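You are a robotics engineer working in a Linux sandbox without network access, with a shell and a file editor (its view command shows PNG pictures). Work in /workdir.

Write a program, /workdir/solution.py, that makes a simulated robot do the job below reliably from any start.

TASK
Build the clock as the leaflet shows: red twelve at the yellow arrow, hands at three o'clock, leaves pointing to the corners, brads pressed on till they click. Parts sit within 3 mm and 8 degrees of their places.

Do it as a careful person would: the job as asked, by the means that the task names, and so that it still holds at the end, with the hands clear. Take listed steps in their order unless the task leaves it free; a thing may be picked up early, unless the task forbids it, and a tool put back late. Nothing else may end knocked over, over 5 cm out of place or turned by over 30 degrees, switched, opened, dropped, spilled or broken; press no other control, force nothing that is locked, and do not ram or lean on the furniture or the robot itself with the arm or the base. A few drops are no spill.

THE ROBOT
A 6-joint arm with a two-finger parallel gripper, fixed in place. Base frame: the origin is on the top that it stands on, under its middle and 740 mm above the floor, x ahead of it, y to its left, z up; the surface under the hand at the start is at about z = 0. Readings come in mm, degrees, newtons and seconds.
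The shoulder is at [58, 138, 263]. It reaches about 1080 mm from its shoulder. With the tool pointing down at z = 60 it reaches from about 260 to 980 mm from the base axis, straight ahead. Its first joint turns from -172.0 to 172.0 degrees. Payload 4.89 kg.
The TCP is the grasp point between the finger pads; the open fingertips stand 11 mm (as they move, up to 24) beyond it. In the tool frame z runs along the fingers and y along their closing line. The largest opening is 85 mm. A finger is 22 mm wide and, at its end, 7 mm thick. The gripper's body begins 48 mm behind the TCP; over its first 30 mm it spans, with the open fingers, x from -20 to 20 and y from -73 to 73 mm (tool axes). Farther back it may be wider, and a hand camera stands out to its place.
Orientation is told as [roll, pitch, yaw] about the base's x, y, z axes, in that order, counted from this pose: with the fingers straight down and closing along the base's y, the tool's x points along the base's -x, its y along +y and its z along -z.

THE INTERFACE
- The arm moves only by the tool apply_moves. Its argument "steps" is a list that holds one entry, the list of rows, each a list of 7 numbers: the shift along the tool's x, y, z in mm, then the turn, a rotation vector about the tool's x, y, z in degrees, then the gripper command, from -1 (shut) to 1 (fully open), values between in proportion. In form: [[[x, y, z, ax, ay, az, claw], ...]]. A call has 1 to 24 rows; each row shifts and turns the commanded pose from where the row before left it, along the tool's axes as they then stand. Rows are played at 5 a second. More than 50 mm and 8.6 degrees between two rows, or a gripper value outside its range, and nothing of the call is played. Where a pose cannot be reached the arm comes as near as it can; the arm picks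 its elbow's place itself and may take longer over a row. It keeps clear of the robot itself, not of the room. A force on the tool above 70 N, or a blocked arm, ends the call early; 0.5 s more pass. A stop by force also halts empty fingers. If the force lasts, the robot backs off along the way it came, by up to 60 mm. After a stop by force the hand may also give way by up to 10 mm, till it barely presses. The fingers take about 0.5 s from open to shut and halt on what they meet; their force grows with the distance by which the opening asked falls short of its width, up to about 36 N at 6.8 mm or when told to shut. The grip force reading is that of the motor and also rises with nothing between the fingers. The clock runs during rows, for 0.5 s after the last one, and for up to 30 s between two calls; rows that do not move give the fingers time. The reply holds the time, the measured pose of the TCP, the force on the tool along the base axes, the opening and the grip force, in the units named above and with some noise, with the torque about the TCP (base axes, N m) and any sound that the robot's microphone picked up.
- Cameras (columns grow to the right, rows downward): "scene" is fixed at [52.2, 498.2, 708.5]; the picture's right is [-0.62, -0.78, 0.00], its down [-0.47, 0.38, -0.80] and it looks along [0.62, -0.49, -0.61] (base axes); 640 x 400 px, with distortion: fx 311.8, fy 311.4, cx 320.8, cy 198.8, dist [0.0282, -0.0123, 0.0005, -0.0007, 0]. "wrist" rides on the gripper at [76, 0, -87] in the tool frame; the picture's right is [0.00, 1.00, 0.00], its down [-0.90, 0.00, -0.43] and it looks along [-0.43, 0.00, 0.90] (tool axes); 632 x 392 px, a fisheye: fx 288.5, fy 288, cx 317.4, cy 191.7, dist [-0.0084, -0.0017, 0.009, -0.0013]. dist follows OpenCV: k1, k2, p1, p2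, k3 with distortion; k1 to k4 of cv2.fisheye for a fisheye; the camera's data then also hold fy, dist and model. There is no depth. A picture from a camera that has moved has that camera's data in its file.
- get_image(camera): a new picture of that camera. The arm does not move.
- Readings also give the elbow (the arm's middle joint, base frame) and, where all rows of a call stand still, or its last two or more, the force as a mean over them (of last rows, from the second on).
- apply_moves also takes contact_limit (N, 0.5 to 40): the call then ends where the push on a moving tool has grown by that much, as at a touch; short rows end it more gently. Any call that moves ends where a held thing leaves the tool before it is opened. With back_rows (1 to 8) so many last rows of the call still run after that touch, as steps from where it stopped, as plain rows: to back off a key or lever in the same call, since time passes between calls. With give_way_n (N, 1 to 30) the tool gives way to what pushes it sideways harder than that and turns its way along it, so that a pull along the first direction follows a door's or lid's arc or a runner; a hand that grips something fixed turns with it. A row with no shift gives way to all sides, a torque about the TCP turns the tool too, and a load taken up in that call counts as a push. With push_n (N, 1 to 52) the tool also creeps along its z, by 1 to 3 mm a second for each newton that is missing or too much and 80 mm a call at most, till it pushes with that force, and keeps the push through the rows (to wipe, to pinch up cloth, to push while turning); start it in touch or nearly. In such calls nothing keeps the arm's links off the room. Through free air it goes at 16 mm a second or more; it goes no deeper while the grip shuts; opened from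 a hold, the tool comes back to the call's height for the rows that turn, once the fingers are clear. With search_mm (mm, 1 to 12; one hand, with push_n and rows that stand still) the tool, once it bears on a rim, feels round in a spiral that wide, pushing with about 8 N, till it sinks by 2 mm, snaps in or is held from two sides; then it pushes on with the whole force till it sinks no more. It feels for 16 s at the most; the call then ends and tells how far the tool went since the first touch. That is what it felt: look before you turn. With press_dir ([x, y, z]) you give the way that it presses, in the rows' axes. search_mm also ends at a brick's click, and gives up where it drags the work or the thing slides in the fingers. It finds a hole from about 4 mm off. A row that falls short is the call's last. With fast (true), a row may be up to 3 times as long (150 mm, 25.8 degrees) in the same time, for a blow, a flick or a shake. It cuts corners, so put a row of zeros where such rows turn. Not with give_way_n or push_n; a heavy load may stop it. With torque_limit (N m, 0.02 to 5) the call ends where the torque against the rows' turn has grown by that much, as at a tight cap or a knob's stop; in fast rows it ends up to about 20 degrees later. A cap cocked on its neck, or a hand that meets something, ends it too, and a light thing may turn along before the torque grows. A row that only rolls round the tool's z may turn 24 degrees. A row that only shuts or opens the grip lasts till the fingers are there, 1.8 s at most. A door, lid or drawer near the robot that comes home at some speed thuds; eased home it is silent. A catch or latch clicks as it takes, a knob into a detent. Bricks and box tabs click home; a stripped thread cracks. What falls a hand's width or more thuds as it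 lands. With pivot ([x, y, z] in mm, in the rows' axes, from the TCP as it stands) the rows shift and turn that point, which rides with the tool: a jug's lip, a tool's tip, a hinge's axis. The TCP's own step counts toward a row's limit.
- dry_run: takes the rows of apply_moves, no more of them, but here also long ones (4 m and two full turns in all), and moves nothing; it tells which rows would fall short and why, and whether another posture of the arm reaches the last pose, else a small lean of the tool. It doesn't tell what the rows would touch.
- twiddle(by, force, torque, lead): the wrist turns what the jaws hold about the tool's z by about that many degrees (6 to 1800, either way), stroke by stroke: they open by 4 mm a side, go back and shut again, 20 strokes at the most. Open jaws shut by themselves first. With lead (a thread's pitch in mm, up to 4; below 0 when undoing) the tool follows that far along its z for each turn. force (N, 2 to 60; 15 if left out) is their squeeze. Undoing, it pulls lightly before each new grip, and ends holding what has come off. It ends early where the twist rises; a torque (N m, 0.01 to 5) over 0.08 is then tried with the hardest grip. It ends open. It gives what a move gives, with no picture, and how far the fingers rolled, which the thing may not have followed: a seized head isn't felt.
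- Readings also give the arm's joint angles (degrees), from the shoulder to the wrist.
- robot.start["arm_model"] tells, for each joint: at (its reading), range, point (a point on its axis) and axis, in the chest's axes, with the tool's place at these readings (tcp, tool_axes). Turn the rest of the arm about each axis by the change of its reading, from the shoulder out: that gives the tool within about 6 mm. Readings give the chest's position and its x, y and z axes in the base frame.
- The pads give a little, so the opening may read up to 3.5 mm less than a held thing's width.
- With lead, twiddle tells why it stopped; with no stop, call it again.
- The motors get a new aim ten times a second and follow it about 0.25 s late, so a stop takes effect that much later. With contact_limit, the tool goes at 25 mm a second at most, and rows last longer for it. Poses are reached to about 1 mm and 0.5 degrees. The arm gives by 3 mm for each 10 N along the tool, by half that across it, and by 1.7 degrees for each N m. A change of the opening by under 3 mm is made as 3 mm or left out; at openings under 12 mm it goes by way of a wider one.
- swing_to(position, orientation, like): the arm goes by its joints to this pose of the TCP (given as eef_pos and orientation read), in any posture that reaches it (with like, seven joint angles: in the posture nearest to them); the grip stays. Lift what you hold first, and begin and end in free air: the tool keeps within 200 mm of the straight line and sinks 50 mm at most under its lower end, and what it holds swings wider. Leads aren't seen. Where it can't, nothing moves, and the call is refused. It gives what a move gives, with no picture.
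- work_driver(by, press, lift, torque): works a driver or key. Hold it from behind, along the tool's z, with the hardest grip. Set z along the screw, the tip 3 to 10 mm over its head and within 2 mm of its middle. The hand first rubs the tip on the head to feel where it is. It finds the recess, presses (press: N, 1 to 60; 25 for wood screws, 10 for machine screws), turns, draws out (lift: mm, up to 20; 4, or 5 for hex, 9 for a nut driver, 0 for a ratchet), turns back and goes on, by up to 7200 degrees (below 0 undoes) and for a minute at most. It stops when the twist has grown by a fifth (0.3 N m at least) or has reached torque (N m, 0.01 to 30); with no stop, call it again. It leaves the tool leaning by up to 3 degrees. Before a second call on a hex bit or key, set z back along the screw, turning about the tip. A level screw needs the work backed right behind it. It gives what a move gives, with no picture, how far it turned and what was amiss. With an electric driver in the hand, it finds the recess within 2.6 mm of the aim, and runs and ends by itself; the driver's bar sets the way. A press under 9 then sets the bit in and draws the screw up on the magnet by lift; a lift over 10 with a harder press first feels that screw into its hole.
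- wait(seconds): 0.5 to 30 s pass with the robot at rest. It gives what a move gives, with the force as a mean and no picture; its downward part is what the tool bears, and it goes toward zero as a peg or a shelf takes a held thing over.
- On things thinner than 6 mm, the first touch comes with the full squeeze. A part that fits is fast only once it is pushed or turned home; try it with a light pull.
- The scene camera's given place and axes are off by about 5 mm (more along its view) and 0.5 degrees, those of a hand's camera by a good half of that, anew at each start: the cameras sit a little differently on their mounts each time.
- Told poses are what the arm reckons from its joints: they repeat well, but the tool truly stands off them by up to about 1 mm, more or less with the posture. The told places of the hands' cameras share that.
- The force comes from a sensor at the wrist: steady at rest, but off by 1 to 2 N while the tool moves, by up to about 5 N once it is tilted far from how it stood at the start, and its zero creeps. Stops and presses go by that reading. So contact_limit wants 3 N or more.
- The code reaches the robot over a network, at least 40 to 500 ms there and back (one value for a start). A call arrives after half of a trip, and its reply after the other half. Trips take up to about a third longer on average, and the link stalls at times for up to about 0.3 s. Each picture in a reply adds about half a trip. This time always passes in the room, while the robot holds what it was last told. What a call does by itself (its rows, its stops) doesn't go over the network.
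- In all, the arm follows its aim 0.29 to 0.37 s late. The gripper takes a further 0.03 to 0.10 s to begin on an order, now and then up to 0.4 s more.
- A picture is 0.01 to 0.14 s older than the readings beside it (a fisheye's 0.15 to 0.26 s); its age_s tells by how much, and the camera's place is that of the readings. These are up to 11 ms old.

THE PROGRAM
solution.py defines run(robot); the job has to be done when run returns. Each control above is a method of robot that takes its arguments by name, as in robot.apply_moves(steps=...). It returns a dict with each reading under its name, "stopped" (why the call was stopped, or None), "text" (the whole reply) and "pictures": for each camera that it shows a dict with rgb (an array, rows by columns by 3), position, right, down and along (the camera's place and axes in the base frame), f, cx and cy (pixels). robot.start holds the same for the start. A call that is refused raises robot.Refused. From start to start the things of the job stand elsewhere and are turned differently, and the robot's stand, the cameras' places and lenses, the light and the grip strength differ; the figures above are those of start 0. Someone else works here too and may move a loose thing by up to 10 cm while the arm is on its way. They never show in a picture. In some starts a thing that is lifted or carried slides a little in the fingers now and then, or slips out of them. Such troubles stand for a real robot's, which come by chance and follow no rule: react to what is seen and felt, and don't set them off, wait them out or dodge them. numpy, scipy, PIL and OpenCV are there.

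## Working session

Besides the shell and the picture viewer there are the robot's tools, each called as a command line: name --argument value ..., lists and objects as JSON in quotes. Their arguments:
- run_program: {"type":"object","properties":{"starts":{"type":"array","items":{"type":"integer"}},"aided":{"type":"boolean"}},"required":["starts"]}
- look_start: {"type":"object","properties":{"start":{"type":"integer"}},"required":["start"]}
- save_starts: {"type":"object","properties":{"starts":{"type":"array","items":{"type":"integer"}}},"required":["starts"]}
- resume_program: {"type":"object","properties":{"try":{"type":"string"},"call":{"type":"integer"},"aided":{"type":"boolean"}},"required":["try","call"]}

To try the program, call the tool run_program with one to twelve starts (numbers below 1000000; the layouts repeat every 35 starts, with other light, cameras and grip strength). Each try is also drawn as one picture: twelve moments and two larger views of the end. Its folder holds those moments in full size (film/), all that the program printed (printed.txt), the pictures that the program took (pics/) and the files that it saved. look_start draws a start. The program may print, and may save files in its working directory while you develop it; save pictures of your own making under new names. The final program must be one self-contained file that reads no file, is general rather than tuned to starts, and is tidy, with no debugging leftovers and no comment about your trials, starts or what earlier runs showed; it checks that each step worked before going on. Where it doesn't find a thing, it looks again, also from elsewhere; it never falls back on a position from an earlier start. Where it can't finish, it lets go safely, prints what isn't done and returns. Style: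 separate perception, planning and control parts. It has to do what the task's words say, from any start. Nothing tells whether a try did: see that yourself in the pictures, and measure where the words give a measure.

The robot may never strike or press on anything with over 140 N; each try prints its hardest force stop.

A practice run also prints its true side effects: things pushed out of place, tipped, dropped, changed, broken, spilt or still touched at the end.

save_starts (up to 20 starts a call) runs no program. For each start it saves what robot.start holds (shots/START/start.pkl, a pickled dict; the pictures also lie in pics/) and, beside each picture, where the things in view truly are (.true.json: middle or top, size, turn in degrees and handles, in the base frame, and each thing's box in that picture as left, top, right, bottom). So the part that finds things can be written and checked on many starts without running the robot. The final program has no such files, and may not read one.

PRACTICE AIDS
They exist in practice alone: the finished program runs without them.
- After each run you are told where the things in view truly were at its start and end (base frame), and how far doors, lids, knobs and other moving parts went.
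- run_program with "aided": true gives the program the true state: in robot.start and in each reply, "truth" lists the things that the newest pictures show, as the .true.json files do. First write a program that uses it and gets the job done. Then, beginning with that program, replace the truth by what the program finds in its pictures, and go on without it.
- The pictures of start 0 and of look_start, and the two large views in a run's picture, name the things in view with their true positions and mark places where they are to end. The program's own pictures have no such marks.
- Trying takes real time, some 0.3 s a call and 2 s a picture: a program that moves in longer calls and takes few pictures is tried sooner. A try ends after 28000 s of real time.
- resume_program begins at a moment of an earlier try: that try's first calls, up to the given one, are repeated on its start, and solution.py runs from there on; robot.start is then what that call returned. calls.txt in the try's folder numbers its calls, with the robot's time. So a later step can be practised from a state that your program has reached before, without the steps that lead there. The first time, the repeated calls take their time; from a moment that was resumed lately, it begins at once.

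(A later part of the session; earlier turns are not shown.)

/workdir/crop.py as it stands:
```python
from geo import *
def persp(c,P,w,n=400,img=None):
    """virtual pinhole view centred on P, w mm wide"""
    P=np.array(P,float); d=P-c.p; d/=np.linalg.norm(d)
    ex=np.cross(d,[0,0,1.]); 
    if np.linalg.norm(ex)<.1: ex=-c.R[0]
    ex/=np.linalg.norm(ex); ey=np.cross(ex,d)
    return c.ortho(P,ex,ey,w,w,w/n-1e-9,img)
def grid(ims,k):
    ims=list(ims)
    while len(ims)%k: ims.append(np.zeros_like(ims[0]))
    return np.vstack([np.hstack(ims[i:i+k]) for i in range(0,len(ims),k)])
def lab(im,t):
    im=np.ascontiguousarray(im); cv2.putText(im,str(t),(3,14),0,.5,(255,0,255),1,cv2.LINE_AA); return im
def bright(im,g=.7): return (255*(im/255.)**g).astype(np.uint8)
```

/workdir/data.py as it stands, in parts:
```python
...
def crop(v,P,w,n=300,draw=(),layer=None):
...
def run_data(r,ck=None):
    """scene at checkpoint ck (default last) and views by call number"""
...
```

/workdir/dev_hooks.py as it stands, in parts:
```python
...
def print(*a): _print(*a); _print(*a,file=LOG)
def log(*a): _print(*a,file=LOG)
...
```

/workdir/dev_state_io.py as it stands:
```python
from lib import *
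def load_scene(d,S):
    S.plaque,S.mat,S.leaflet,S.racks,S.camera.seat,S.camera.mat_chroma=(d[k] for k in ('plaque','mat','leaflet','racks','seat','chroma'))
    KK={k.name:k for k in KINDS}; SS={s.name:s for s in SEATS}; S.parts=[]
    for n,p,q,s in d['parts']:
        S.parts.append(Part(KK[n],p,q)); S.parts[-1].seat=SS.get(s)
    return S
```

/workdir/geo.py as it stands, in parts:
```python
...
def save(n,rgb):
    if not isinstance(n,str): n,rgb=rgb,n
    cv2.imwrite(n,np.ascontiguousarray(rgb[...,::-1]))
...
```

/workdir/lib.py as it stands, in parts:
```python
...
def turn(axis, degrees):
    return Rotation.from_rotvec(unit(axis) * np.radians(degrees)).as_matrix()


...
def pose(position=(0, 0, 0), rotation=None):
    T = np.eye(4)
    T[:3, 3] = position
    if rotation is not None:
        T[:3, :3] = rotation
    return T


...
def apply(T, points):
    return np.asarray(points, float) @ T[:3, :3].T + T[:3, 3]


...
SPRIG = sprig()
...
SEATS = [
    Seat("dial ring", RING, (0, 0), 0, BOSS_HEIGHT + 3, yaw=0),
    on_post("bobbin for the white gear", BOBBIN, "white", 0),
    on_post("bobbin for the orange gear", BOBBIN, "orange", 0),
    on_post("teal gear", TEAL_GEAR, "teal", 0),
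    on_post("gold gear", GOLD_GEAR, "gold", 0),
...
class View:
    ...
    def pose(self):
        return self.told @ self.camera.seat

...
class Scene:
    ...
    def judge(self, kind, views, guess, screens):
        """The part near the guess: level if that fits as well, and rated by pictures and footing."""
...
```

run_program --starts '[5,1,10,0]' --aided true

```text
start 5: the program ran to its end; ended at 1489 s after 663 calls; force stops 0; side effects: none; picture: runs/026_start5/film.png
truly, at the start (base frame, mm): clock plaque middle [442.0, 53.0, 35.0], turned -135.0 degrees; cream dial ring middle [283.0, -120.0, 12.0], turned -95.0 degrees; short hour hand middle [565.0, 218.0, 13.0], turned -45.0 degrees; long minute hand middle [631.0, 285.0, 12.0], turned -45.0 degrees; gold gear middle [682.0, 95.0, 14.0], turned -135.0 degrees; teal gear middle [610.0, 147.0, 14.0], turned -55.0 degrees; orange gear middle [779.0, 153.0, 14.0], turned 36.0 degrees; wooden bobbin middle [765.0, 344.0, 7.0], turned -43.0 degrees; white gear middle [878.0, 163.0, 6.0], turned -150.0 degrees; wooden bobbin middle [725.0, 98.0, 15.0], turned 142.0 degrees; red cast flower middle [385.0, -216.0, 28.0], turned -135.0 degrees; yellow cast flower middle [264.0, -341.0, 24.0], turned 88.0 degrees; red cast flower middle [381.0, -341.0, 16.0], turned 171.0 degrees; blue cast flower middle [435.0, -166.0, 28.0], turned -135.0 degrees; green leaf sprig middle [173.0, -193.0, 26.0], turned 135.0 degrees; green leaf sprig middle [212.0, -294.0, 22.0], turned -44.0 degrees
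truly, at the end (base frame, mm): clock plaque middle [442.0, 53.0, 35.0], turned -135.0 degrees; cream dial ring middle [443.0, 52.0, 32.0], turned -137.0 degrees; short hour hand middle [432.0, 44.0, 43.0], turned 132.0 degrees; long minute hand middle [458.0, 36.0, 51.0], turned -137.0 degrees; gold gear middle [547.0, 84.0, 34.0], turned -136.0 degrees; teal gear middle [468.0, 161.0, 34.0], turned -60.0 degrees; orange gear middle [502.0, 117.0, 47.0], turned 37.0 degrees; white gear middle [529.0, 43.0, 47.0], turned -158.0 degrees; red cast flower middle [393.0, -35.0, 30.0], turned -163.0 degrees; yellow cast flower middle [355.0, 2.0, 30.0], turned -53.0 degrees; red cast flower middle [353.0, 58.0, 30.0], turned 68.0 degrees; blue cast flower middle [448.0, -37.0, 30.0], turned -166.0 degrees; green leaf sprig middle [417.0, -89.0, 28.0], turned 176.0 degrees; green leaf sprig middle [294.0, 69.0, 13.0], turned -16.0 degrees; silver brad middle [442.0, 53.0, 63.0], turned -150.0 degrees; silver brad middle [548.0, 85.0, 47.0], turned 79.0 degrees
bobbin for the orange gear: the part does not seem to lie as it did
lower red flower: the jaws did not close on the part as planned
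lower leaves: the part is not in its seat
lower leaves: there is no way to grip the part
lower leaves: there is no way to grip the part
lower leaves: there is no way to grip the part
lower leaves: there is no way to grip the part
lower leaves: there is no way to grip the part
lower leaves: there is no way to grip the part
lower leaves: there is no way to grip the part
lower leaves: there is no way to grip the part
lower leaves: there is no way to grip the part
lower leaves: there is no way to grip the part
lower leaves: there is no way to grip the part
lower leaves: there is no way to grip the part
lower leaves: there is no way to grip the part
FAILED the lower leaves could not be put in place

start 1: the program ran to its end; ended at 1360 s after 680 calls; force stops 0; side effects: none; picture: runs/026_start1/film.png
truly, at the start (base frame, mm): clock plaque middle [442.0, 53.0, 35.0], turned -135.0 degrees; cream dial ring middle [283.0, -120.0, 12.0], turned -95.0 degrees; short hour hand middle [565.0, 218.0, 13.0], turned -45.0 degrees; long minute hand middle [631.0, 285.0, 12.0], turned -45.0 degrees; gold gear middle [680.0, 97.0, 14.0], turned -37.0 degrees; teal gear middle [618.0, 190.0, 14.0], turned 21.0 degrees; orange gear middle [820.0, 286.0, 12.0], turned 50.0 degrees; wooden bobbin middle [692.0, 199.0, 15.0], turned 73.0 degrees; white gear middle [894.0, 204.0, 10.0], turned 61.0 degrees; wooden bobbin middle [745.0, 211.0, 15.0], turned -124.0 degrees; red cast flower middle [392.0, -312.0, 16.0], turned 77.0 degrees; yellow cast flower middle [351.0, -364.0, 16.0], turned -29.0 degrees; red cast flower middle [336.0, -265.0, 28.0], turned -135.0 degrees; blue cast flower middle [435.0, -166.0, 28.0], turned -135.0 degrees; green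 leaf sprig middle [173.0, -193.0, 26.0], turned 135.0 degrees; green leaf sprig middle [160.0, -299.0, 14.0], turned -65.0 degrees
truly, at the end (base frame, mm): clock plaque middle [441.0, 54.0, 35.0], turned -135.0 degrees; cream dial ring middle [441.0, 53.0, 32.0], turned -137.0 degrees; short hour hand middle [432.0, 45.0, 43.0], turned 134.0 degrees; long minute hand middle [458.0, 37.0, 51.0], turned -136.0 degrees; gold gear middle [547.0, 84.0, 34.0], turned -22.0 degrees; teal gear middle [468.0, 162.0, 34.0], turned 36.0 degrees; orange gear middle [502.0, 117.0, 47.0], turned 12.0 degrees; wooden bobbin middle [501.0, 117.0, 35.0], turned 84.0 degrees; white gear middle [529.0, 43.0, 47.0], turned 73.0 degrees; wooden bobbin middle [529.0, 43.0, 35.0], turned -138.0 degrees; red cast flower middle [352.0, 59.0, 30.0], turned -93.0 degrees; yellow cast flower middle [354.0, 3.0, 30.0], turned 121.0 degrees; red cast flower middle [391.0, -35.0, 30.0], turned -149.0 degrees; blue cast flower middle [446.0, -37.0, 30.0], turned -166.0 degrees; green leaf sprig middle [416.0, -89.0, 28.0], turned 178.0 degrees; green leaf sprig middle [315.0, 39.0, 49.0], turned 117.0 degrees
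teal gear: the part has slipped out of the fingers
lower red flower: the part did not go into its seat
lower leaves: the part does not seem to lie as it did
lower leaves: the part is not in its seat
lower leaves: there is no way to grip the part
lower leaves: there is no way to grip the part
lower leaves: there is no way to grip the part
lower leaves: there is no way to grip the part
lower leaves: there is no way to grip the part
lower leaves: there is no way to grip the part
lower leaves: there is no way to grip the part
lower leaves: there is no way to grip the part
lower leaves: there is no way to grip the part
lower leaves: there is no way to grip the part
lower leaves: there is no way to grip the part
FAILED the lower leaves could not be put in place

start 10: the program ran to its end; ended at 1780 s after 840 calls; force stops 0; side effects: none; picture: runs/026_start10/film.png
truly, at the start (base frame, mm): clock plaque middle [450.0, -275.0, 35.0], turned -180.0 degrees; cream dial ring middle [215.0, -285.0, 12.0], turned -140.0 degrees; short hour hand middle [654.0, -245.0, 13.0], turned -90.0 degrees; long minute hand middle [748.0, -245.0, 12.0], turned -90.0 degrees; gold gear middle [650.0, -415.0, 14.0], turned -180.0 degrees; teal gear middle [673.0, -283.0, 14.0], turned -175.0 degrees; orange gear middle [879.0, -446.0, 12.0], turned 35.0 degrees; wooden bobbin middle [777.0, -343.0, 15.0], turned 58.0 degrees; white gear middle [798.0, -271.0, 14.0], turned 106.0 degrees; wooden bobbin middle [718.0, -507.0, 7.0], turned -41.0 degrees; red cast flower middle [203.0, -490.0, 13.0], turned 123.0 degrees; yellow cast flower middle [66.0, -527.0, 16.0], turned 153.0 degrees; red cast flower middle [32.0, -509.0, 16.0], turned -76.0 degrees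; blue cast flower middle [339.0, -436.0, 24.0], turned -22.0 degrees; green leaf sprig middle [86.0, -259.0, 26.0], turned 90.0 degrees; green leaf sprig middle [105.0, -532.0, 14.0], turned -70.0 degrees
truly, at the end (base frame, mm): clock plaque middle [450.0, -275.0, 35.0], turned 180.0 degrees; cream dial ring middle [451.0, -275.0, 32.0], turned -178.0 degrees; short hour hand middle [437.0, -275.0, 43.0], turned 90.0 degrees; long minute hand middle [450.0, -298.0, 51.0], turned 179.0 degrees; gold gear middle [547.0, -327.0, 34.0], turned -174.0 degrees; teal gear middle [546.0, -217.0, 34.0], turned -176.0 degrees; orange gear middle [539.0, -272.0, 47.0], turned 3.0 degrees; wooden bobbin middle [505.0, -345.0, 35.0], turned 47.0 degrees; white gear middle [505.0, -344.0, 47.0], turned 77.0 degrees; wooden bobbin middle [538.0, -272.0, 35.0], turned 68.0 degrees; red cast flower middle [390.0, -207.0, 30.0], turned 134.0 degrees; yellow cast flower middle [353.0, -250.0, 30.0], turned 76.0 degrees; red cast flower middle [352.0, -302.0, 30.0], turned 22.0 degrees; blue cast flower middle [390.0, -343.0, 30.0], turned 9.0 degrees; green leaf sprig middle [331.0, -359.0, 28.0], turned 136.0 degrees; green leaf sprig middle [342.0, -162.0, 13.0], turned -41.0 degrees
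upper red flower: the part did not go into its seat
lower leaves: the part did not go into its seat
lower leaves: the part is not in its seat
lower leaves: there is no way to grip the part
lower leaves: there is no way to grip the part
lower leaves: there is no way to grip the part
lower leaves: there is no way to grip the part
lower leaves: there is no way to grip the part
lower leaves: there is no way to grip the part
lower leaves: there is no way to grip the part
lower leaves: there is no way to grip the part
lower leaves: there is no way to grip the part
lower leaves: there is no way to grip the part
lower leaves: there is no way to grip the part
lower leaves: there is no way to grip the part
FAILED the lower leaves could not be put in place

start 0: the program ran to its end; ended at 1857 s after 883 calls; force stops 0; side effects: none; picture: runs/026_start0/film.png
truly, at the start (base frame, mm): clock plaque middle [477.0, 88.0, 35.0], turned -135.0 degrees; cream dial ring middle [318.0, -85.0, 12.0], turned -95.0 degrees; short hour hand middle [600.0, 253.0, 13.0], turned -45.0 degrees; long minute hand middle [667.0, 320.0, 12.0], turned -45.0 degrees; gold gear middle [718.0, 131.0, 14.0], turned -135.0 degrees; teal gear middle [654.0, 194.0, 14.0], turned -135.0 degrees; orange gear middle [935.0, 229.0, 10.0], turned -53.0 degrees; wooden bobbin middle [822.0, 325.0, 15.0], turned -94.0 degrees; white gear middle [788.0, 125.0, 14.0], turned -36.0 degrees; wooden bobbin middle [779.0, 258.0, 15.0], turned -85.0 degrees; red cast flower middle [421.0, -180.0, 28.0], turned -135.0 degrees; yellow cast flower middle [326.0, -356.0, 16.0], turned -49.0 degrees; red cast flower middle [458.0, -240.0, 16.0], turned -134.0 degrees; blue cast flower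 middle [497.0, -111.0, 18.0], turned -89.0 degrees; green leaf sprig middle [236.0, 85.0, 12.0], turned -71.0 degrees; green leaf sprig middle [422.0, -306.0, 14.0], turned 5.0 degrees
truly, at the end (base frame, mm): clock plaque middle [476.0, 89.0, 35.0], turned -136.0 degrees; cream dial ring middle [475.0, 89.0, 32.0], turned -140.0 degrees; short hour hand middle [466.0, 80.0, 43.0], turned 135.0 degrees; long minute hand middle [492.0, 74.0, 51.0], turned -135.0 degrees; gold gear middle [582.0, 120.0, 34.0], turned -141.0 degrees; teal gear middle [503.0, 197.0, 34.0], turned -121.0 degrees; orange gear middle [536.0, 153.0, 47.0], turned -10.0 degrees; wooden bobbin middle [563.0, 78.0, 35.0], turned -100.0 degrees; white gear middle [563.0, 78.0, 47.0], turned -85.0 degrees; wooden bobbin middle [537.0, 153.0, 35.0], turned -103.0 degrees; red cast flower middle [424.0, 1.0, 30.0], turned -121.0 degrees; yellow cast flower middle [387.0, 39.0, 30.0], turned -34.0 degrees; red cast flower middle [386.0, 95.0, 30.0], turned -180.0 degrees; blue cast flower middle [480.0, -1.0, 30.0], turned -55.0 degrees; green leaf sprig middle [450.0, -53.0, 28.0], turned -178.0 degrees; green leaf sprig middle [318.0, 102.0, 13.0], turned -21.0 degrees
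lower red flower: the part did not go into its seat
upper leaves: the part did not go into its seat
upper leaves: the part did not go into its seat
lower leaves: the part did not go into its seat
lower leaves: the part is not in its seat
lower leaves: there is no way to grip the part
lower leaves: there is no way to grip the part
lower leaves: there is no way to grip the part
lower leaves: there is no way to grip the part
lower leaves: there is no way to grip the part
lower leaves: there is no way to grip the part
lower leaves: there is no way to grip the part
lower leaves: there is no way to grip the part
lower leaves: there is no way to grip the part
FAILED the lower leaves could not be put in place
```

```bash
cd /workdir && for s in 5 1 10 0; do echo "=== $s"; awk '/== #.* lower leaves/,0' runs/026_start$s/log.txt | grep -v "plaque\|no way to grip\|above\|before" | cut -c1-190 | head -42; done
```

```text
=== 5
== #510 lower leaves t=1047 cpu=112
    515 take leaf sprig [ 203.6  -285.29   16.28] 90.06 w 44.78 5.5 tilt 42.06 48.04 tip [4.51 8.8  4.53] short 4.51
    518 measure 1.13 [-0.   -0.05 -0.01] 0.5
    518 measured [ 0.01 -0.    0.05] [-0.15 -0.18 -0.44] T:[-0.7 -0.3 -0.9] yaw-2.2 tilt 90/90
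    522 grip 28.2 [ 0.02  1.05 -0.31]
    528 in hand 0.33 0.52 [0.   1.08 0.67] [-3.02 -2.68 -1.04]
    528 after  T:[ 1.1 -2.7 -1.4] yaw+16.1 tilt 2/3
    530 height 10.81 3.35
    533 in hand 0.35 0.54 [-0.15  0.4   0.31] [-1.32 -1.86 -2.73]
    533 after  T:[ 0.8 -2.  -1.5] yaw+13.4 tilt 2/2
    536 height 10.22 3.22
    539 in hand 0.37 0.56 [-0.88  0.01  0.23] [-1.4  -0.39 -2.16]
    539 after  T:[ 0.7 -2.6 -1. ] yaw+11.4 tilt 2/1
    541 height 13.31 3.75
    544 in hand 0.35 0.56 [-0.76  0.09  0.03] [-0.21  0.01 -1.19]
    544 after  T:[ 1.2 -2.7 -0.9] yaw+10.4 tilt 3/1
    547 height 4.76 4.53
    550 on seat 1.11 [ 0.43 -0.16 -0.03] [-0.02  0.09 42.64]
    556 on seat 1.29 [ 0.42  0.31 -0.51] [-0.02  0.09 41.6 ]
    556 seated T:[ 0.   1.2 -0. ] yaw+0.5 tilt 0/0 T:[ 4.3 -7.7 -0.5] yaw+42.1 tilt 0/0
    556 take leaf sprig [314.14  28.5   27.81] 0.0 w 16.0 5.5 tilt 6.0 6.04 tip [-0.   -7.2   3.25] short 0.0
    560 measure 1.35 [-0.03  0.09 -0.04] 0.04
    560 measured [-0.23 -0.22  0.44] [-0.09  0.    0.82] T:[ 0.5  1.1 -0.5] yaw+1.3 tilt 0/0
    563 grip 11.5 [ 0.05  0.34 -0.09]
    566 in hand 0.31 0.8 [-8.66  0.   10.19] [  0.   -28.93   0.4 ]
    566 after  T:[ 10.3   0.5 -15.9] yaw+2.7 tilt 1/29
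    570 height 2.21 1.6
    573 on seat 0.41 [ 0.08 -0.13 -0.22] [-0.04  0.08  8.91]
    578 on seat 0.54 [ 2.32 -0.54  1.32] [-0.04  0.08 13.11]
    578 seated T:[ 3.3  0.4 17.2] yaw-16.3 tilt 72/0 T:[ 6.1 -3.3 18.5] yaw-3.2 tilt 72/0
lower leaves: the part is not in its seat
    592 shove [321.18  -4.76  56.27] [321.18  42.24  56.27] [322.1  42.3  56.8]
   #623  [296.4, 65.0, 66.1] F [0.7, 0.2, -0.2] op 85.1 0.0 {'out of reach, approached as far as the arm can': "row 22 (row 22: the arm would meet the robot's body; short by 4.0 mm and 0.0 d
FAILED the lower leaves could not be put in place
== #661 end t=1485 cpu=193
=== 1
== #519 lower leaves t=976 cpu=110
    534 shove [ 177.61 -305.32   28.87] [ 130.61 -305.32   28.87] [ 160.3 -305.2   29.1]
    542 take leaf sprig [ 142.32 -292.31    9.06] 84.5 w 42.12 5.5 tilt 6.55 12.0 tip [6.92 5.29 5.91] short 0.0
    545 measure 1.05 [ 0.31 -0.94 -1.92] 11.66
lower leaves: the part does not seem to lie as it did
    550 take leaf sprig [ 142.26 -292.19    9.11] 89.19 w 44.78 5.5 tilt 5.4 6.0 tip [6.27 7.86 6.68] short 0.0
    553 measure 1.12 [ 0.12 -0.04 -0.25] 0.54
    553 measured [ 0.08 -0.18 -0.29] [0.4  0.37 0.04] T:[ 0.3 -0.8 -1.8] yaw-0.9 tilt 90/90
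    555 grip 28.3 [-0.24 -0.04  0.19]
    559 set down [575.46 224.91  16.15] 89.8
    566 take leaf sprig [572.75 225.91  16.98] 88.5 w 44.78 5.5 tilt 46.55 41.96 tip [3.66 9.25 4.97] short 3.25
    569 measure 1.18 [ 0.41  0.23 -1.01] 2.81
    569 measured [ 0.29  0.61 -1.19] [1.47 0.34 2.37] T:[ 1.   0.3 -0.9] yaw+0.0 tilt 90/89
    571 grip 28.3 [-0.19 -0.57  0.17]
    577 in hand 0.38 0.58 [-1.11  2.19  0.88] [-5.08 -0.9  -6.28]
    577 after  T:[ 2.  -3.2 -1. ] yaw+7.6 tilt 1/1
    581 height 15.1 16.02
    584 in hand 0.4 0.61 [0.32 0.6  0.14] [-1.16  0.44 -2.11]
    584 after  T:[ 1.6 -3.2 -1.4] yaw+5.0 tilt 3/1
    586 height 15.04 16.05
    589 in hand 0.39 0.6 [-0.1  -0.45  0.02] [-0.22  0.18 -1.61]
    589 after  T:[ 1.5 -3.  -0.8] yaw+3.7 tilt 3/1
    593 height 18.55 18.9
    596 in hand 0.4 0.6 [-0.38  0.06  0.02] [-0.21  0.32 -0.22]
    596 after  T:[ 1.1 -3.1 -0.8] yaw+3.2 tilt 3/1
    598 height 3.63 4.08
    601 on seat 1.1 [ 0.75 -0.3   0.27] [-0.08  0.02 36.98]
    607 on seat 1.31 [ 0.46 -0.59 -0.15] [-0.08  0.02 35.43]
    607 seated T:[ 1.9  1.3 -0.4] yaw+0.0 tilt 0/0 T:[ 5.2 -7.3 -0.5] yaw+35.5 tilt 0/0
    607 take leaf sprig [311.26  30.1   28.17] 0.0 w 16.0 5.5 tilt 12.0 12.08 tip [-0.   -7.03  3.49] short 0.0
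    611 measure 1.37 [ 0.08 -0.1   0.04] 0.6
    611 measured [ 0.38 -0.65 -0.04] [-0.33  0.    1.53] T:[ 2.   1.4 -0.3] yaw+1.6 tilt 0/0
    614 grip 11.9 [-0.36  0.53  0.26]
    617 in hand 0.31 0.79 [-6.83 -0.06  8.04] [ -0.   -26.41  -1.08]
    617 after  T:[  7.3  -0.  -13.8] yaw+1.5 tilt 2/26
    621 height 3.09 1.6
    624 on seat 0.19 [0.31 0.25 0.21] [-0.08 -0.01 -2.15]
    629 on seat 0.32 [ 0.54 -0.85 -0.73] [-0.08  0.05 70.19]
    629 seated T:[ 7.8 22.9 21.2] yaw-44.8 tilt 90/0 T:[17.9  9.1 20.5] yaw+25.4 tilt 90/0
lower leaves: the part is not in its seat
FAILED the lower leaves could not be put in place
== #678 end t=1356 cpu=190
=== 10
== #666 lower leaves t=1336 cpu=122
    671 take leaf sprig [ 100.03 -520.23    8.25] 89.02 w 44.78 5.5 tilt 2.06 0.0 tip [8.95 6.44 7.2 ] short 0.0
    674 measure 1.15 [-0.02 -0.    0.12] 0.28
    674 measured [-0.03 -0.06  0.11] [0.22 0.14 0.1 ] T:[ 0.7 -0.3 -1.3] yaw+0.7 tilt 90/89
    676 grip 28.3 [ 0.19 -0.45 -0.23]
    679 set down [ 216.53 -305.35   16.13] 90.1
    686 take leaf sprig [ 218.21 -303.16   16.97] 93.64 w 44.78 5.5 tilt 45.64 48.02 tip [3.85 9.15 5.19] short 3.84
    689 measure 1.12 [-0.05 -0.1  -0.01] 2.72
    689 measured [-0.49  0.26  0.73] [-0.7  -2.51 -0.77] T:[ 0.8  0.5 -1.3] yaw-4.0 tilt 90/91
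    691 grip 28.3 [ 0.02 -0.21  0.28]
    697 in hand 0.41 0.53 [-0.48  2.1   0.89] [-4.12 -3.55 -4.3 ]
    697 after  T:[ 1.4 -3.3 -1.1] yaw+10.6 tilt 2/3
    699 height 13.63 3.21
    702 in hand 0.42 0.56 [-0.97  0.17  0.26] [-1.77 -0.52 -1.66]
    702 after  T:[ 1.2 -3.1 -1.5] yaw+8.6 tilt 3/0
    706 height 13.85 3.56
    709 in hand 0.42 0.57 [-0.16  0.23  0.13] [-1.03  0.15 -1.8 ]
    709 after  T:[ 0.6 -2.2 -1.2] yaw+7.3 tilt 4/1
    713 height 13.28 3.83
    716 in hand 0.4 0.54 [-0.25 -0.43  0.08] [-0.7   0.18 -0.94]
    716 after  T:[ 1.2 -2.4 -1.6] yaw+5.8 tilt 4/0
    718 height 10.25 4.04
    722 set down [ 201.65 -307.12   15.85] 91.91
lower leaves: the part did not go into its seat
    729 take leaf sprig [ 201.14 -306.38   17.09] 88.78 w 44.78 5.5 tilt 40.79 48.02 tip [5.16 8.45 3.86] short 5.18
    732 measure 1.13 [ 0.16 -0.24 -0.42] 0.75
    732 measured [ 0.23 -0.29 -0.52] [0.14 0.33 0.66] T:[ 0.4 -0.4 -1.5] yaw-0.9 tilt 90/89
    734 grip 28.3 [-0.38 -0.59 -1.  ]
    739 in hand 0.41 0.54 [0.04 2.49 0.78] [-4.12 -1.37 -2.39]
    739 after  T:[ 1.3 -3.6 -1.6] yaw+15.0 tilt 2/2
    741 height 4.6 4.44
    744 on seat 1.06 [ 0.29 -0.65  0.05] [ 0.03 -0.   31.72]
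    750 on seat 1.28 [ 1.15 -0.32 -0.38] [ 0.03 -0.   29.7 ]
    750 seated T:[ 1.5  0.1 -0.5] yaw+1.2 tilt 0/0 T:[-0.7 -6.6 -0.9] yaw+30.9 tilt 0/0
    750 take leaf sprig [ 341.14 -201.25   28.29] 0.0 w 16.0 5.5 tilt 0.0 0.03 tip [-0.   -7.5   3.02] short 0.0
    754 measure 1.35 [ 0.13 -0.04  0.1 ] 0.39
    754 measured [-0.41  0.    0.44] [-0.   -0.    0.62] T:[ 1.9 -0.2 -0.9] yaw+1.8 tilt 0/0
    756 grip 12.0 [-0.43 -0.25 -0.12]
    759 in hand 0.23 0.76 [-1.19  0.17  3.23] [-0.   -5.94  1.13]
    759 after  T:[ 0.   0.7 -4. ] yaw+2.7 tilt 0/6
    762 height 10.91 1.6
    765 in hand 0.33 0.83 [-9.74  0.01  4.  ] [ -0.   -35.1    0.71]
=== 0
== #690 lower leaves t=1368 cpu=143
    690 take leaf sprig [627.78 261.78  17.24] 89.23 w 44.78 5.5 tilt 0.81 0.0 tip [6.3  7.85 7.2 ] short 0.0
    693 measure 1.19 [-0.07  0.08  0.52] 1.5
    693 measured [0.33 0.11 0.59] [-0.07  1.5  -0.01] T:[-0.3 -0.5 -2.2] yaw+1.9 tilt 90/88
    695 grip 28.3 [0.21 0.03 0.4 ]
    698 set down [624.38 266.06  17.47] 89.6
    705 take leaf sprig [625.24 264.38  17.09] 88.99 w 46.44 2.5 tilt 42.74 47.95 tip [-0.96 11.28  3.66] short 5.72
    709 measure 1.15 [ 0.02 -0.09  0.21] 0.69
    709 measured [-0.07  0.11  0.19] [-0.58 -0.14  0.34] T:[ 0.3  0.4 -1.8] yaw+0.1 tilt 90/89
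    712 grip 28.1 [-0.48  0.36  0.06]
    718 in hand 0.26 0.42 [1.95 4.47 6.71] [-5.53 -0.09 -1.42]
    718 after  T:[ 6.3 -7.9 -9.3] yaw+50.6 tilt 6/3
    720 height 16.68 17.2
    723 in hand 0.29 0.44 [0.14 0.45 0.05] [-0.27 -0.47  0.34]
    723 after  T:[  6.1  -8.7 -10.6] yaw+51.0 tilt 8/0
    725 height 16.89 16.74
    728 in hand 0.3 0.45 [ 0.18 -0.04  0.03] [ 0.23 -1.2  -0.89]
    728 after  T:[ 5.8 -8.4 -9.4] yaw+50.4 tilt 7/1
    732 height 16.78 16.65
    735 in hand 0.3 0.44 [-0.13  0.04 -0.01] [0.05 0.15 1.55]
    735 after  T:[  6.6  -8.  -10.1] yaw+51.5 tilt 6/1
    737 height 16.57 16.13
    741 set down [624.98 247.46  16.73] 88.35
lower leaves: the part did not go into its seat
    748 take leaf sprig [626.31 254.94  17.18] 88.6 w 44.78 5.5 tilt 40.62 47.99 tip [5.16 8.45 3.86] short 5.53
    751 measure 1.16 [ 0.04  0.   -0.03] 0.28
    751 measured [ 0.1  -0.01 -0.08] [-0.13  0.19  0.16] T:[ 0.4 -0.2 -2. ] yaw-0.2 tilt 90/89
    755 grip 28.1 [ 0.61  0.49 -1.14]
    761 in hand 0.34 0.48 [-0.2   2.47  0.71] [-4.03 -0.69 -0.37]
    761 after  T:[ 1.8 -4.8 -0.9] yaw+20.8 tilt 3/2
    765 height 5.82 4.46
    768 on seat 0.81 [ 1.33 -0.17 -0.32] [ 0.12 -0.12 31.36]
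    773 on seat 1.22 [ 2.05 -1.76  0.02] [ 0.09 -0.15 56.12]
    773 seated T:[ 0.4  1.  -0.3] yaw-1.6 tilt 0/0 T:[  8.8 -12.3  -0.2] yaw+54.5 tilt 0/0
    773 take leaf sprig [346.29  66.7   28.09] 0.0 w 16.0 5.5 tilt 0.0 0.17 tip [-0.   -7.5   3.02] short 0.0
    776 measure 1.33 [ 0.12 -0.57  0.4 ] 1.61
    776 measured [ 0.65 -1.48  0.28] [0.   0.   3.57] T:[ 0.9  1.7 -0.6] yaw+2.0 tilt 0/0
    778 grip 12.0 [ 0.04  0.43 -0.37]
    781 in hand 0.25 0.75 [-1.12  0.15  1.85] [-0.   -7.34  1.2 ]
    781 after  T:[-0.1  1.  -3. ] yaw+2.6 tilt 1/7
    783 height 12.64 1.6
    786 in hand 0.33 0.82 [-11.07  -0.01   6.98] [  0.   -35.27  -0.36]
```

```bash
cd /workdir && cat > lg.py <<'E'
import sys,re
for r in sys.argv[1:]:
    print('==',r); name=''; b=None; seen=set()
    for l in open(f'runs/{r}/log.txt'):
        if ' take ' in l: name=l.split(' take ')[1].split('[')[0][:9]; tip=l.split('tip')[1].split('short')[0]; n=0
        if ' before ' in l: b=l.split('T:')[-1].strip()
        if ' in hand ' in l: sc=l.split()[3:5]
        if ' after ' in l:
            n+=1
            if n==1: print(l.split()[0],name,*sc,re.sub(r'\s+',' ',b),'->',re.sub(r'\s+',' ',l.split('T:')[-1].strip()))
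E
python3 lg.py 026_start5 026_start1 026_start10 026_start0 | sed 's/yaw+0.0 //g; s/tilt //g'
```

```text
== 026_start5
69 dial ring 0.68 0.84 [-0.5 0.5 -0.4] yaw-2.1 1/1 -> [ 0.3 -0.5 -0.4] yaw-2.1 1/1
90 bobbin  0.39 0.8 [-0.3 0.2 -0.5] 0/0 -> [-0.1 0.1 -0.5] 0/0
115 bobbin  0.39 0.45 [ 0.6 -0.5 -0.4] 178/180 -> [ 1.1 -0.5 -0.4] 178/180
138 teal gear 0.31 0.67 [ 1.1 -0.3 -0.1] 1/1 -> [ 1.2 -0.5 -0.1] 1/1
154 gold gear 0.28 0.47 [ 1. -0.4 -0.6] 0/0 -> [ 0.6 -0.6 -0.6] 0/0
172 white gea 0.3 0.66 [0.2 0.4 0.5] 0/0 -> [-0.1 0.2 0.5] 0/0
189 orange ge 0.26 0.39 [-0.1 0.4 0.6] 1/0 -> [0.3 0.1 0.6] 1/0
214 hour hand 0.47 0.69 [-0.9 0.4 -0.1] yaw-0.9 0/0 -> [ 0.4 0.4 -0.1] yaw-0.4 0/0
236 minute ha 0.54 0.61 [-0.6 0.5 -0.5] yaw-1.0 1/0 -> [-0.2 0.4 -0.5] yaw-0.2 1/0
256 brad  0.33 0.42 none -> none
282 brad  0.42 0.52 none -> none
305 brad  0.27 0.43 none -> none
341 brad  0.33 0.45 none -> none
363 brad  0.38 0.52 none -> none
387 blue flow 0.46 0.59 [0.3 0.1 0.5] 1/0 -> [-0.7 -1.3 0.6] 1/1
407 red flowe 0.54 0.65 [ 0.4 -0.1 -0.2] 2/0 -> [-0. -1.3 -0.3] 2/3
427 yellow fl 0.52 0.58 [-1.1 0.3 0.3] 0/1 -> [0. 0.8 0.2] 0/1
477 red flowe 0.54 0.73 [ 0.3 0.7 -0.5] 3/0 -> [ 1.3 0.6 -0.4] 3/1
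502 leaf spri 0.42 0.71 [-2.4 -1.9 1.5] yaw-8.5 1/0 -> [-1.5 -1.9 1.5] yaw-2.7 1/3
528 leaf spri 0.33 0.52 [ 1.5 -1.9 -1.2] yaw+19.1 2/0 -> [ 1.1 -2.7 -1.4] yaw+16.1 2/3
566 leaf spri 0.31 0.8 [-0.7 0.6 0.8] yaw+2.3 1/0 -> [ 10.3 0.5 -15.9] yaw+2.7 1/29
== 026_start1
64 dial ring 0.59 0.79 [-1.6 -0.5 -0.2] yaw-2.1 0/0 -> [-1.5 -0.1 -0.2] yaw-2.1 0/0
79 bobbin  0.58 0.84 [-1.9 -0.2 -0.9] 0/0 -> [-1.5 -0.1 -0.9] 0/0
95 bobbin  0.6 0.75 [-1.7 -0.2 -1.6] 0/0 -> [-0.2 -0.2 -1.6] 0/0
126 teal gear 0.32 0.68 [-1.9 -0.7 -0.1] 0/0 -> [-1.9 -0.4 -0.1] 0/0
142 gold gear 0.3 0.47 [-1.8 -0.1 -0.4] 1/1 -> [-1.7 0.1 -0.4] 1/1
169 white gea 0.32 0.66 [-1.7 -0.3 0.9] 0/0 -> [-1.8 -0.2 0.9] 0/0
192 orange ge 0.3 0.45 [-2.3 -0.6 0.6] 1/0 -> [-2. -0.4 0.6] 1/0
217 hour hand 0.51 0.69 [ 0.4 -0.2 -0.3] yaw-4.9 1/0 -> [-0.4 -1.3 -0.3] yaw-0.5 1/0
238 minute ha 0.54 0.6 [ 2.3 1.8 -0. ] yaw-4.9 0/0 -> [ 2.3 -0.6 -0. ] yaw+0.8 0/0
258 brad  0.37 0.47 none -> none
280 brad  0.38 0.45 none -> none
303 brad  0.3 0.39 none -> none
331 brad  0.37 0.46 none -> none
353 brad  0.35 0.5 none -> none
376 blue flow 0.53 0.6 [-1.2 1.1 0.9] 0/0 -> [-0.6 1.6 0.9] 0/1
393 red flowe 0.62 0.67 [-0.1 0.8 0. ] 0/0 -> [ 0.3 1.2 -0. ] 0/1
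428 yellow fl 0.55 0.54 [ 0.9 -1.2 -0.5] 1/0 -> [ 0.3 -1.3 -0.5] 1/1
445 red flowe 0.63 0.61 [-0.1 0.7 0. ] 0/0 -> [ 1. 1.1 -0.1] 0/3
485 red flowe 0.63 0.62 [ 0.4 0. -0. ] 2/0 -> [ 1. -0.8 -0.1] 2/1
513 leaf spri 0.46 0.72 [-2.2 -0.9 1. ] yaw-8.4 1/0 -> [-0.2 -1. 1. ] yaw-0.4 1/3
577 leaf spri 0.38 0.58 [ 2.2 -2. -1.1] yaw+15.7 1/0 -> [ 2. -3.2 -1. ] yaw+7.6 1/1
617 leaf spri 0.31 0.79 [-2.2 -0.3 0.1] yaw+2.6 2/0 -> [ 7.3 -0. -13.8] yaw+1.5 2/26
== 026_start10
72 dial ring 0.61 0.78 [-0.5 -0.7 -0.3] yaw+2.1 0/0 -> [-0.4 -0.1 -0.3] yaw+2.1 0/0
95 bobbin  0.6 0.78 [-0.7 -0.1 0.5] 1/1 -> [-0.5 -0. 0.5] 1/1
113 bobbin  0.5 0.77 [ 0.5 0.1 -0.2] 0/0 -> [-0.3 0.1 -0.2] 0/0
132 teal gear 0.32 0.68 [-0.2 -0.4 -0.4] 0/0 -> [-0.4 -0.2 -0.4] 0/0
149 gold gear 0.27 0.5 [ 0.3 0.1 -0.5] 0/0 -> [ 0.5 0.2 -0.5] 0/0
171 white gea 0.36 0.7 [ 0.1 0.2 -0.3] 0/0 -> [ 0.4 0.3 -0.3] 0/0
192 orange ge 0.32 0.45 [-1.3 0.2 0.6] 1/1 -> [-1.1 -0. 0.6] 1/1
221 hour hand 0.49 0.74 [ 1.5 1. -0.2] yaw-1.1 0/0 -> [ 0.2 0.4 -0.2] yaw+0.5 0/0
241 minute ha 0.46 0.58 [ 1.1 1.5 -0.9] yaw-4.0 1/0 -> [ 1.3 -0.6 -0.9] yaw+0.9 1/0
258 brad  0.4 0.48 [ -99.6 -184.4 48.6] 0/0 -> [ -99.8 -184.4 48.6] 0/0
281 brad  0.36 0.46 [-42.3 -90.2 48.2] 0/0 -> [-42.3 -90.2 48.2] 0/0
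303 brad  0.34 0.45 [-0.4 -0.4 -0. ] 0/0 -> [-0. -0.3 -0. ] 0/0
332 brad  0.39 0.5 [ -7.2 -79.5 15. ] 0/0 -> [ -7.2 -79.4 15. ] 0/0
353 brad  0.42 0.53 [-75. 47.2 18.5] 0/0 -> [-75.3 47.2 18.5] 0/0
377 blue flow 0.45 0.63 [ 0.1 -0.2 -0.1] 2/0 -> [ 1. -0. -0.2] 2/2
394 red flowe 0.5 0.7 [ 1.3 -0.6 0.2] 0/0 -> [ 1.2 -0.5 0.1] 0/3
436 red flowe 0.47 0.67 [0.2 0.3 0. ] 3/0 -> [ 0.8 0.1 -0.1] 3/1
515 yellow fl 0.39 0.41 [0.4 0.3 0.5] 2/0 -> [0.4 1. 0.3] 2/2
571 red flowe 0.5 0.69 [ 0.7 -0.3 0.7] 2/0 -> [0.4 0.3 0.7] 2/0
601 leaf spri 0.38 0.67 [-4.1 -1.8 3.1] yaw-13.8 6/0 -> [-1.5 -2.8 3. ] yaw-8.0 6/2
620 leaf spri 0.32 0.76 [-0.8 1.6 3.3] yaw+13.7 6/0 -> [-1.3 3. 3.2] yaw+10.4 6/1
639 leaf spri 0.34 0.75 [-3.5 1.6 3.8] yaw+19.4 8/0 -> [-2.5 2.4 3.7] yaw+10.9 8/1
658 leaf spri 0.35 0.78 [ 0.1 -1.1 2.4] yaw+1.9 0/0 -> [-0.2 -0.5 2.4] yaw+3.4 0/0
697 leaf spri 0.41 0.53 [ 2.1 -1.9 -0.8] yaw+16.5 2/0 -> [ 1.4 -3.3 -1.1] yaw+10.6 2/3
739 leaf spri 0.41 0.54 [ 2. -1.7 -1.6] yaw+19.6 2/0 -> [ 1.3 -3.6 -1.6] yaw+15.0 2/2
759 leaf spri 0.23 0.76 [-1.2 1.1 0.7] yaw+1.6 0/0 -> [ 0. 0.7 -4. ] yaw+2.7 0/6
== 026_start0
69 dial ring 0.62 0.8 [-0.3 -0.1 -0. ] yaw-4.0 0/0 -> [-0.3 -0. -0. ] yaw-4.0 0/0
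84 bobbin  0.53 0.64 [ 0.8 0.1 -0.8] 1/1 -> [ 0.5 0.1 -0.8] 1/1
102 bobbin  0.58 0.83 [-0.1 0.7 -1.1] 0/0 -> [ 0.5 0.6 -1.1] 0/0
120 teal gear 0.29 0.68 [ 0.3 0.6 -0.1] 0/0 -> [ 0.6 0.3 -0.1] 0/0
138 gold gear 0.27 0.48 [-0.2 0.6 -0.3] 0/0 -> [ 0.1 0.4 -0.3] 0/0
163 white gea 0.32 0.68 [ 0.6 -0.3 -0. ] 0/1 -> [ 0.2 -0.4 -0. ] 0/1
182 orange ge 0.31 0.43 [0.2 0.9 0.2] 2/0 -> [-0.1 0.7 0.2] 2/0
204 hour hand 0.44 0.66 [0.6 1.7 0.8] yaw-7.1 3/0 -> [ 1.6 -0.6 -3.4] yaw+2.0 3/9
242 minute ha 0.46 0.58 [-0.3 3.2 0. ] yaw-7.9 0/0 -> [ 1.5 -0.5 -2. ] yaw+1.5 0/5
259 brad  0.31 0.39 none -> none
281 brad  0.36 0.42 none -> none
305 brad  0.32 0.37 none -> none
340 brad  0.36 0.43 none -> none
361 brad  0.44 0.6 none -> none
389 blue flow 0.45 0.57 [-0.2 0.3 -0.1] 1/0 -> [ 0.7 -0.1 -0.3] 1/2
412 red flowe 0.49 0.58 [0.3 0.2 0.1] 1/0 -> [ 0.8 -0.1 0.1] 1/1
435 yellow fl 0.42 0.55 [ 1.3 -0.3 -0.5] 1/0 -> [ 1.4 0.7 -0.6] 1/1
471 red flowe 0.52 0.64 [ 1.3 0.3 -0.3] 1/0 -> [ 1.2 0.9 -0.4] 1/2
512 red flowe 0.47 0.6 [ 0.2 -0.5 0.8] 2/0 -> [0.7 0.4 0.6] 2/2
558 leaf spri 0.3 0.81 [-1.4 1.5 0.7] yaw+11.8 2/0 -> [ 0.3 -0.5 0.7] yaw+5.7 2/11
599 leaf spri 0.35 0.8 [-3.9 2.5 1.2] yaw+14.7 3/0 -> [-0.7 -0.4 1.2] yaw+4.2 3/16
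665 leaf spri 0.28 0.72 [ 2.7 2. -0.4] yaw-11.1 2/0 -> [ 0.5 3.7 -0.4] yaw-2.8 2/3
684 leaf spri 0.32 0.73 [-0. -0.1 0.8] yaw+6.1 2/0 -> [-0. -1. 0.8] yaw+3.8 2/0
718 leaf spri 0.26 0.42 [ 8.6 -3.8 -3.8] yaw+55.7 6/0 -> [ 6.3 -7.9 -9.3] yaw+50.6 6/3
761 leaf spri 0.34 0.48 [ 1.7 -2.7 -1. ] yaw+24.0 3/0 -> [ 1.8 -4.8 -0.9] yaw+20.8 3/2
781 leaf spri 0.25 0.75 [-1.3 1.4 0.6] yaw+1.4 1/0 -> [-0.1 1. -3. ] yaw+2.6 1/7
```

```bash
cd /workdir && awk '/== #.* teal gear/,/== #.* gold gear/' runs/026_start1/log.txt | cut -c1-330 | head -22; cat > t.py <<'E'
import lib; lib.note=lambda *a:None
from data import *
ims=[]
for r,ns in (('026_start5',(528,566)),('026_start1',(577,617)),('026_start0',(718,761)),('026_start10',(759,765))):
    S,V=run_data(r)
    for n in ns:
        v=V[n]; ims.append(lab(crop(v,apply(v.tool,[0,0,20]),80,320),f'{r[4:]} {n}'))
save('v/a.png',grid(ims,4))
E
python3 t.py
```

```text
== #102 teal gear t=210 cpu=65
    102 take teal gear [616.19 188.79   8.49] 0.0 w 16.0 5.5 tilt 0.0 0.08 tip [0.   0.   5.52] short 0.0
    105 measure 1.15 [0.31 0.19 0.01] 0.0
    105 measured [ 0.55  0.25 -0.49] [ 0.   -0.   -3.41] T:[ 1.3  1.  -0. ] yaw+0.0 tilt 0/0
    108 grip 16.1 [ 0.27 -0.05  0.46]
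   #110  [616.3, 189.1, 53.5] F [1.4, -0.8, -0.1] op 0.0 29.7 {'stopped in row 1': 'the held thing left the tool; the commanded pose is now the measured one'}
teal gear: the part has slipped out of the fingers
    115 take teal gear [616.64 188.46   7.94] 0.0 w 16.0 5.5 tilt 0.0 0.08 tip [0.   0.   5.52] short 0.0
    118 measure 1.14 [-0.06 -0.19  0.76] 0.0
    118 measured [ 0.28 -0.12  0.06] [ 0.    0.   -0.39] T:[ 1.1  0.7 -0. ] yaw+0.0 tilt 0/0
    121 grip 14.7 [ 0.32  0.04 -0.54]
    124 plaque 0.82 [-0.3  -0.18  0.13]
    126 plaque 0.87 [-0.12 -0.02  0.14]
    126 before T:[-1.9 -0.7 -0.1] yaw+0.0 tilt 0/0
    126 in hand 0.32 0.68 [-0.07 -0.33 -0.  ] [-0. -0.  0.]
    126 after  T:[-1.9 -0.4 -0.1] yaw+0.0 tilt 0/0
    127 above [-0.16  0.17]
    128 height 2.31 1.6
    131 plaque 0.84 [ 0.11 -0.04  0.06]
    131 on seat 1.04 [-0.14 -0.02 -0.3 ] [  0.1   -0.03 134.95]
    131 seated T:[ 1.7  0.2 -0.5] yaw+0.0 tilt 0/0 T:[ 1.6  0.2 -0.7] yaw+0.0 tilt 0/0
== #132 gold gear t=263 cpu=69
```

View /workdir/v/a.png

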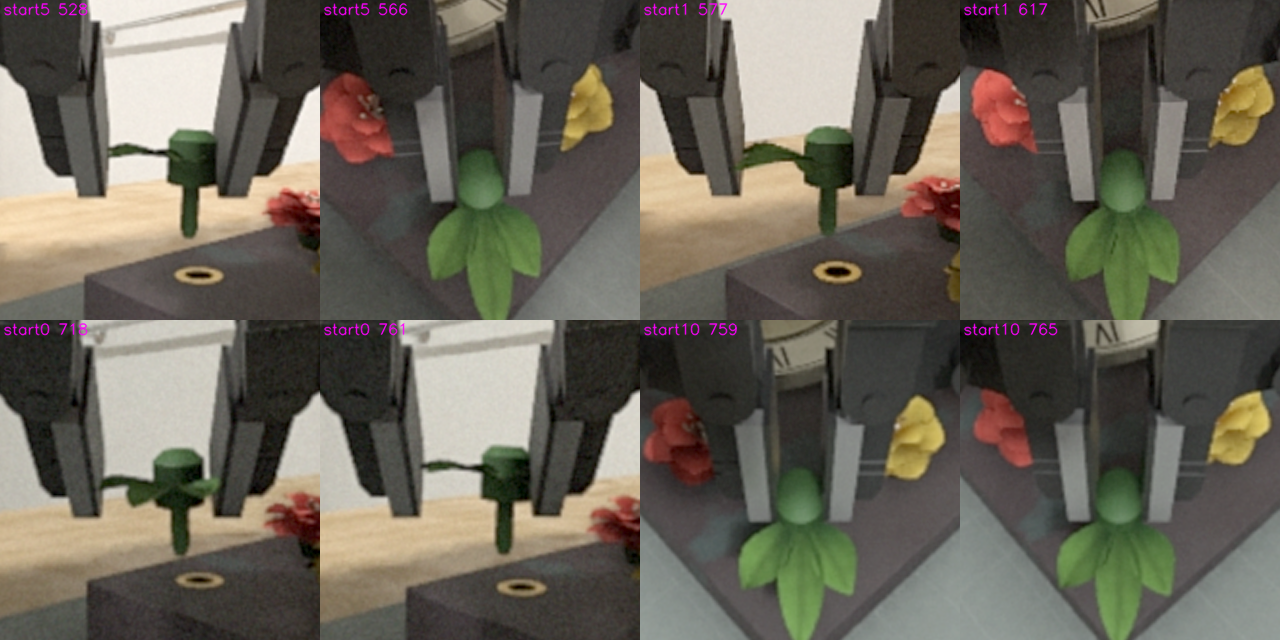

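```bash
cd /workdir && cat > t.py <<'E'
import lib; lib.note=lambda *a:None
from data import *
ims=[]
S,V=run_data('026_start10',666); print([n for n in V.numbers if 570<n<760])
p=[p for p in S.parts if p.kind is SPRIG and p.seat][0]
for n in [n for n in V.numbers if 640<n<666][-4:]:
    ims.append(lab(crop(V[n],p.middle,70,320,[(SPRIG,p.pose)] if n>660 else []),n))
q=[p for p in S.parts if p.kind is SPRIG and not p.seat][0]
for n in [n for n in V.numbers if 666<n<675]:
    s=S.judge(SPRIG,[V[n]],q.pose,[]); ims.append(lab(crop(V[n],s.middle,60,320,[(SPRIG,s.pose)]),f'{n} {s.quality:.2f}'))
SS={s.name:s for s in SEATS}; home=S.plaque@SS['lower leaves'].pose@pose(rotation=turn(Z,30.5))
for n in [n for n in V.numbers if 743<n<755]:
    ims.append(lab(crop(V[n],apply(home,SPRIG.middle),60,320,[(SPRIG,home)]),n))
save('v/a.png',grid(ims[:12],4))
E
python3 t.py
```

```text
[571, 576, 582, 586, 589, 594, 599, 601, 606, 609, 612, 615, 620, 625, 628, 630, 633, 639, 644, 647, 649, 653, 658, 665, 669, 671, 674, 684, 686, 689, 695, 697, 702, 709, 716, 727, 729, 732, 737, 739, 744, 747, 750, 754, 759]
```

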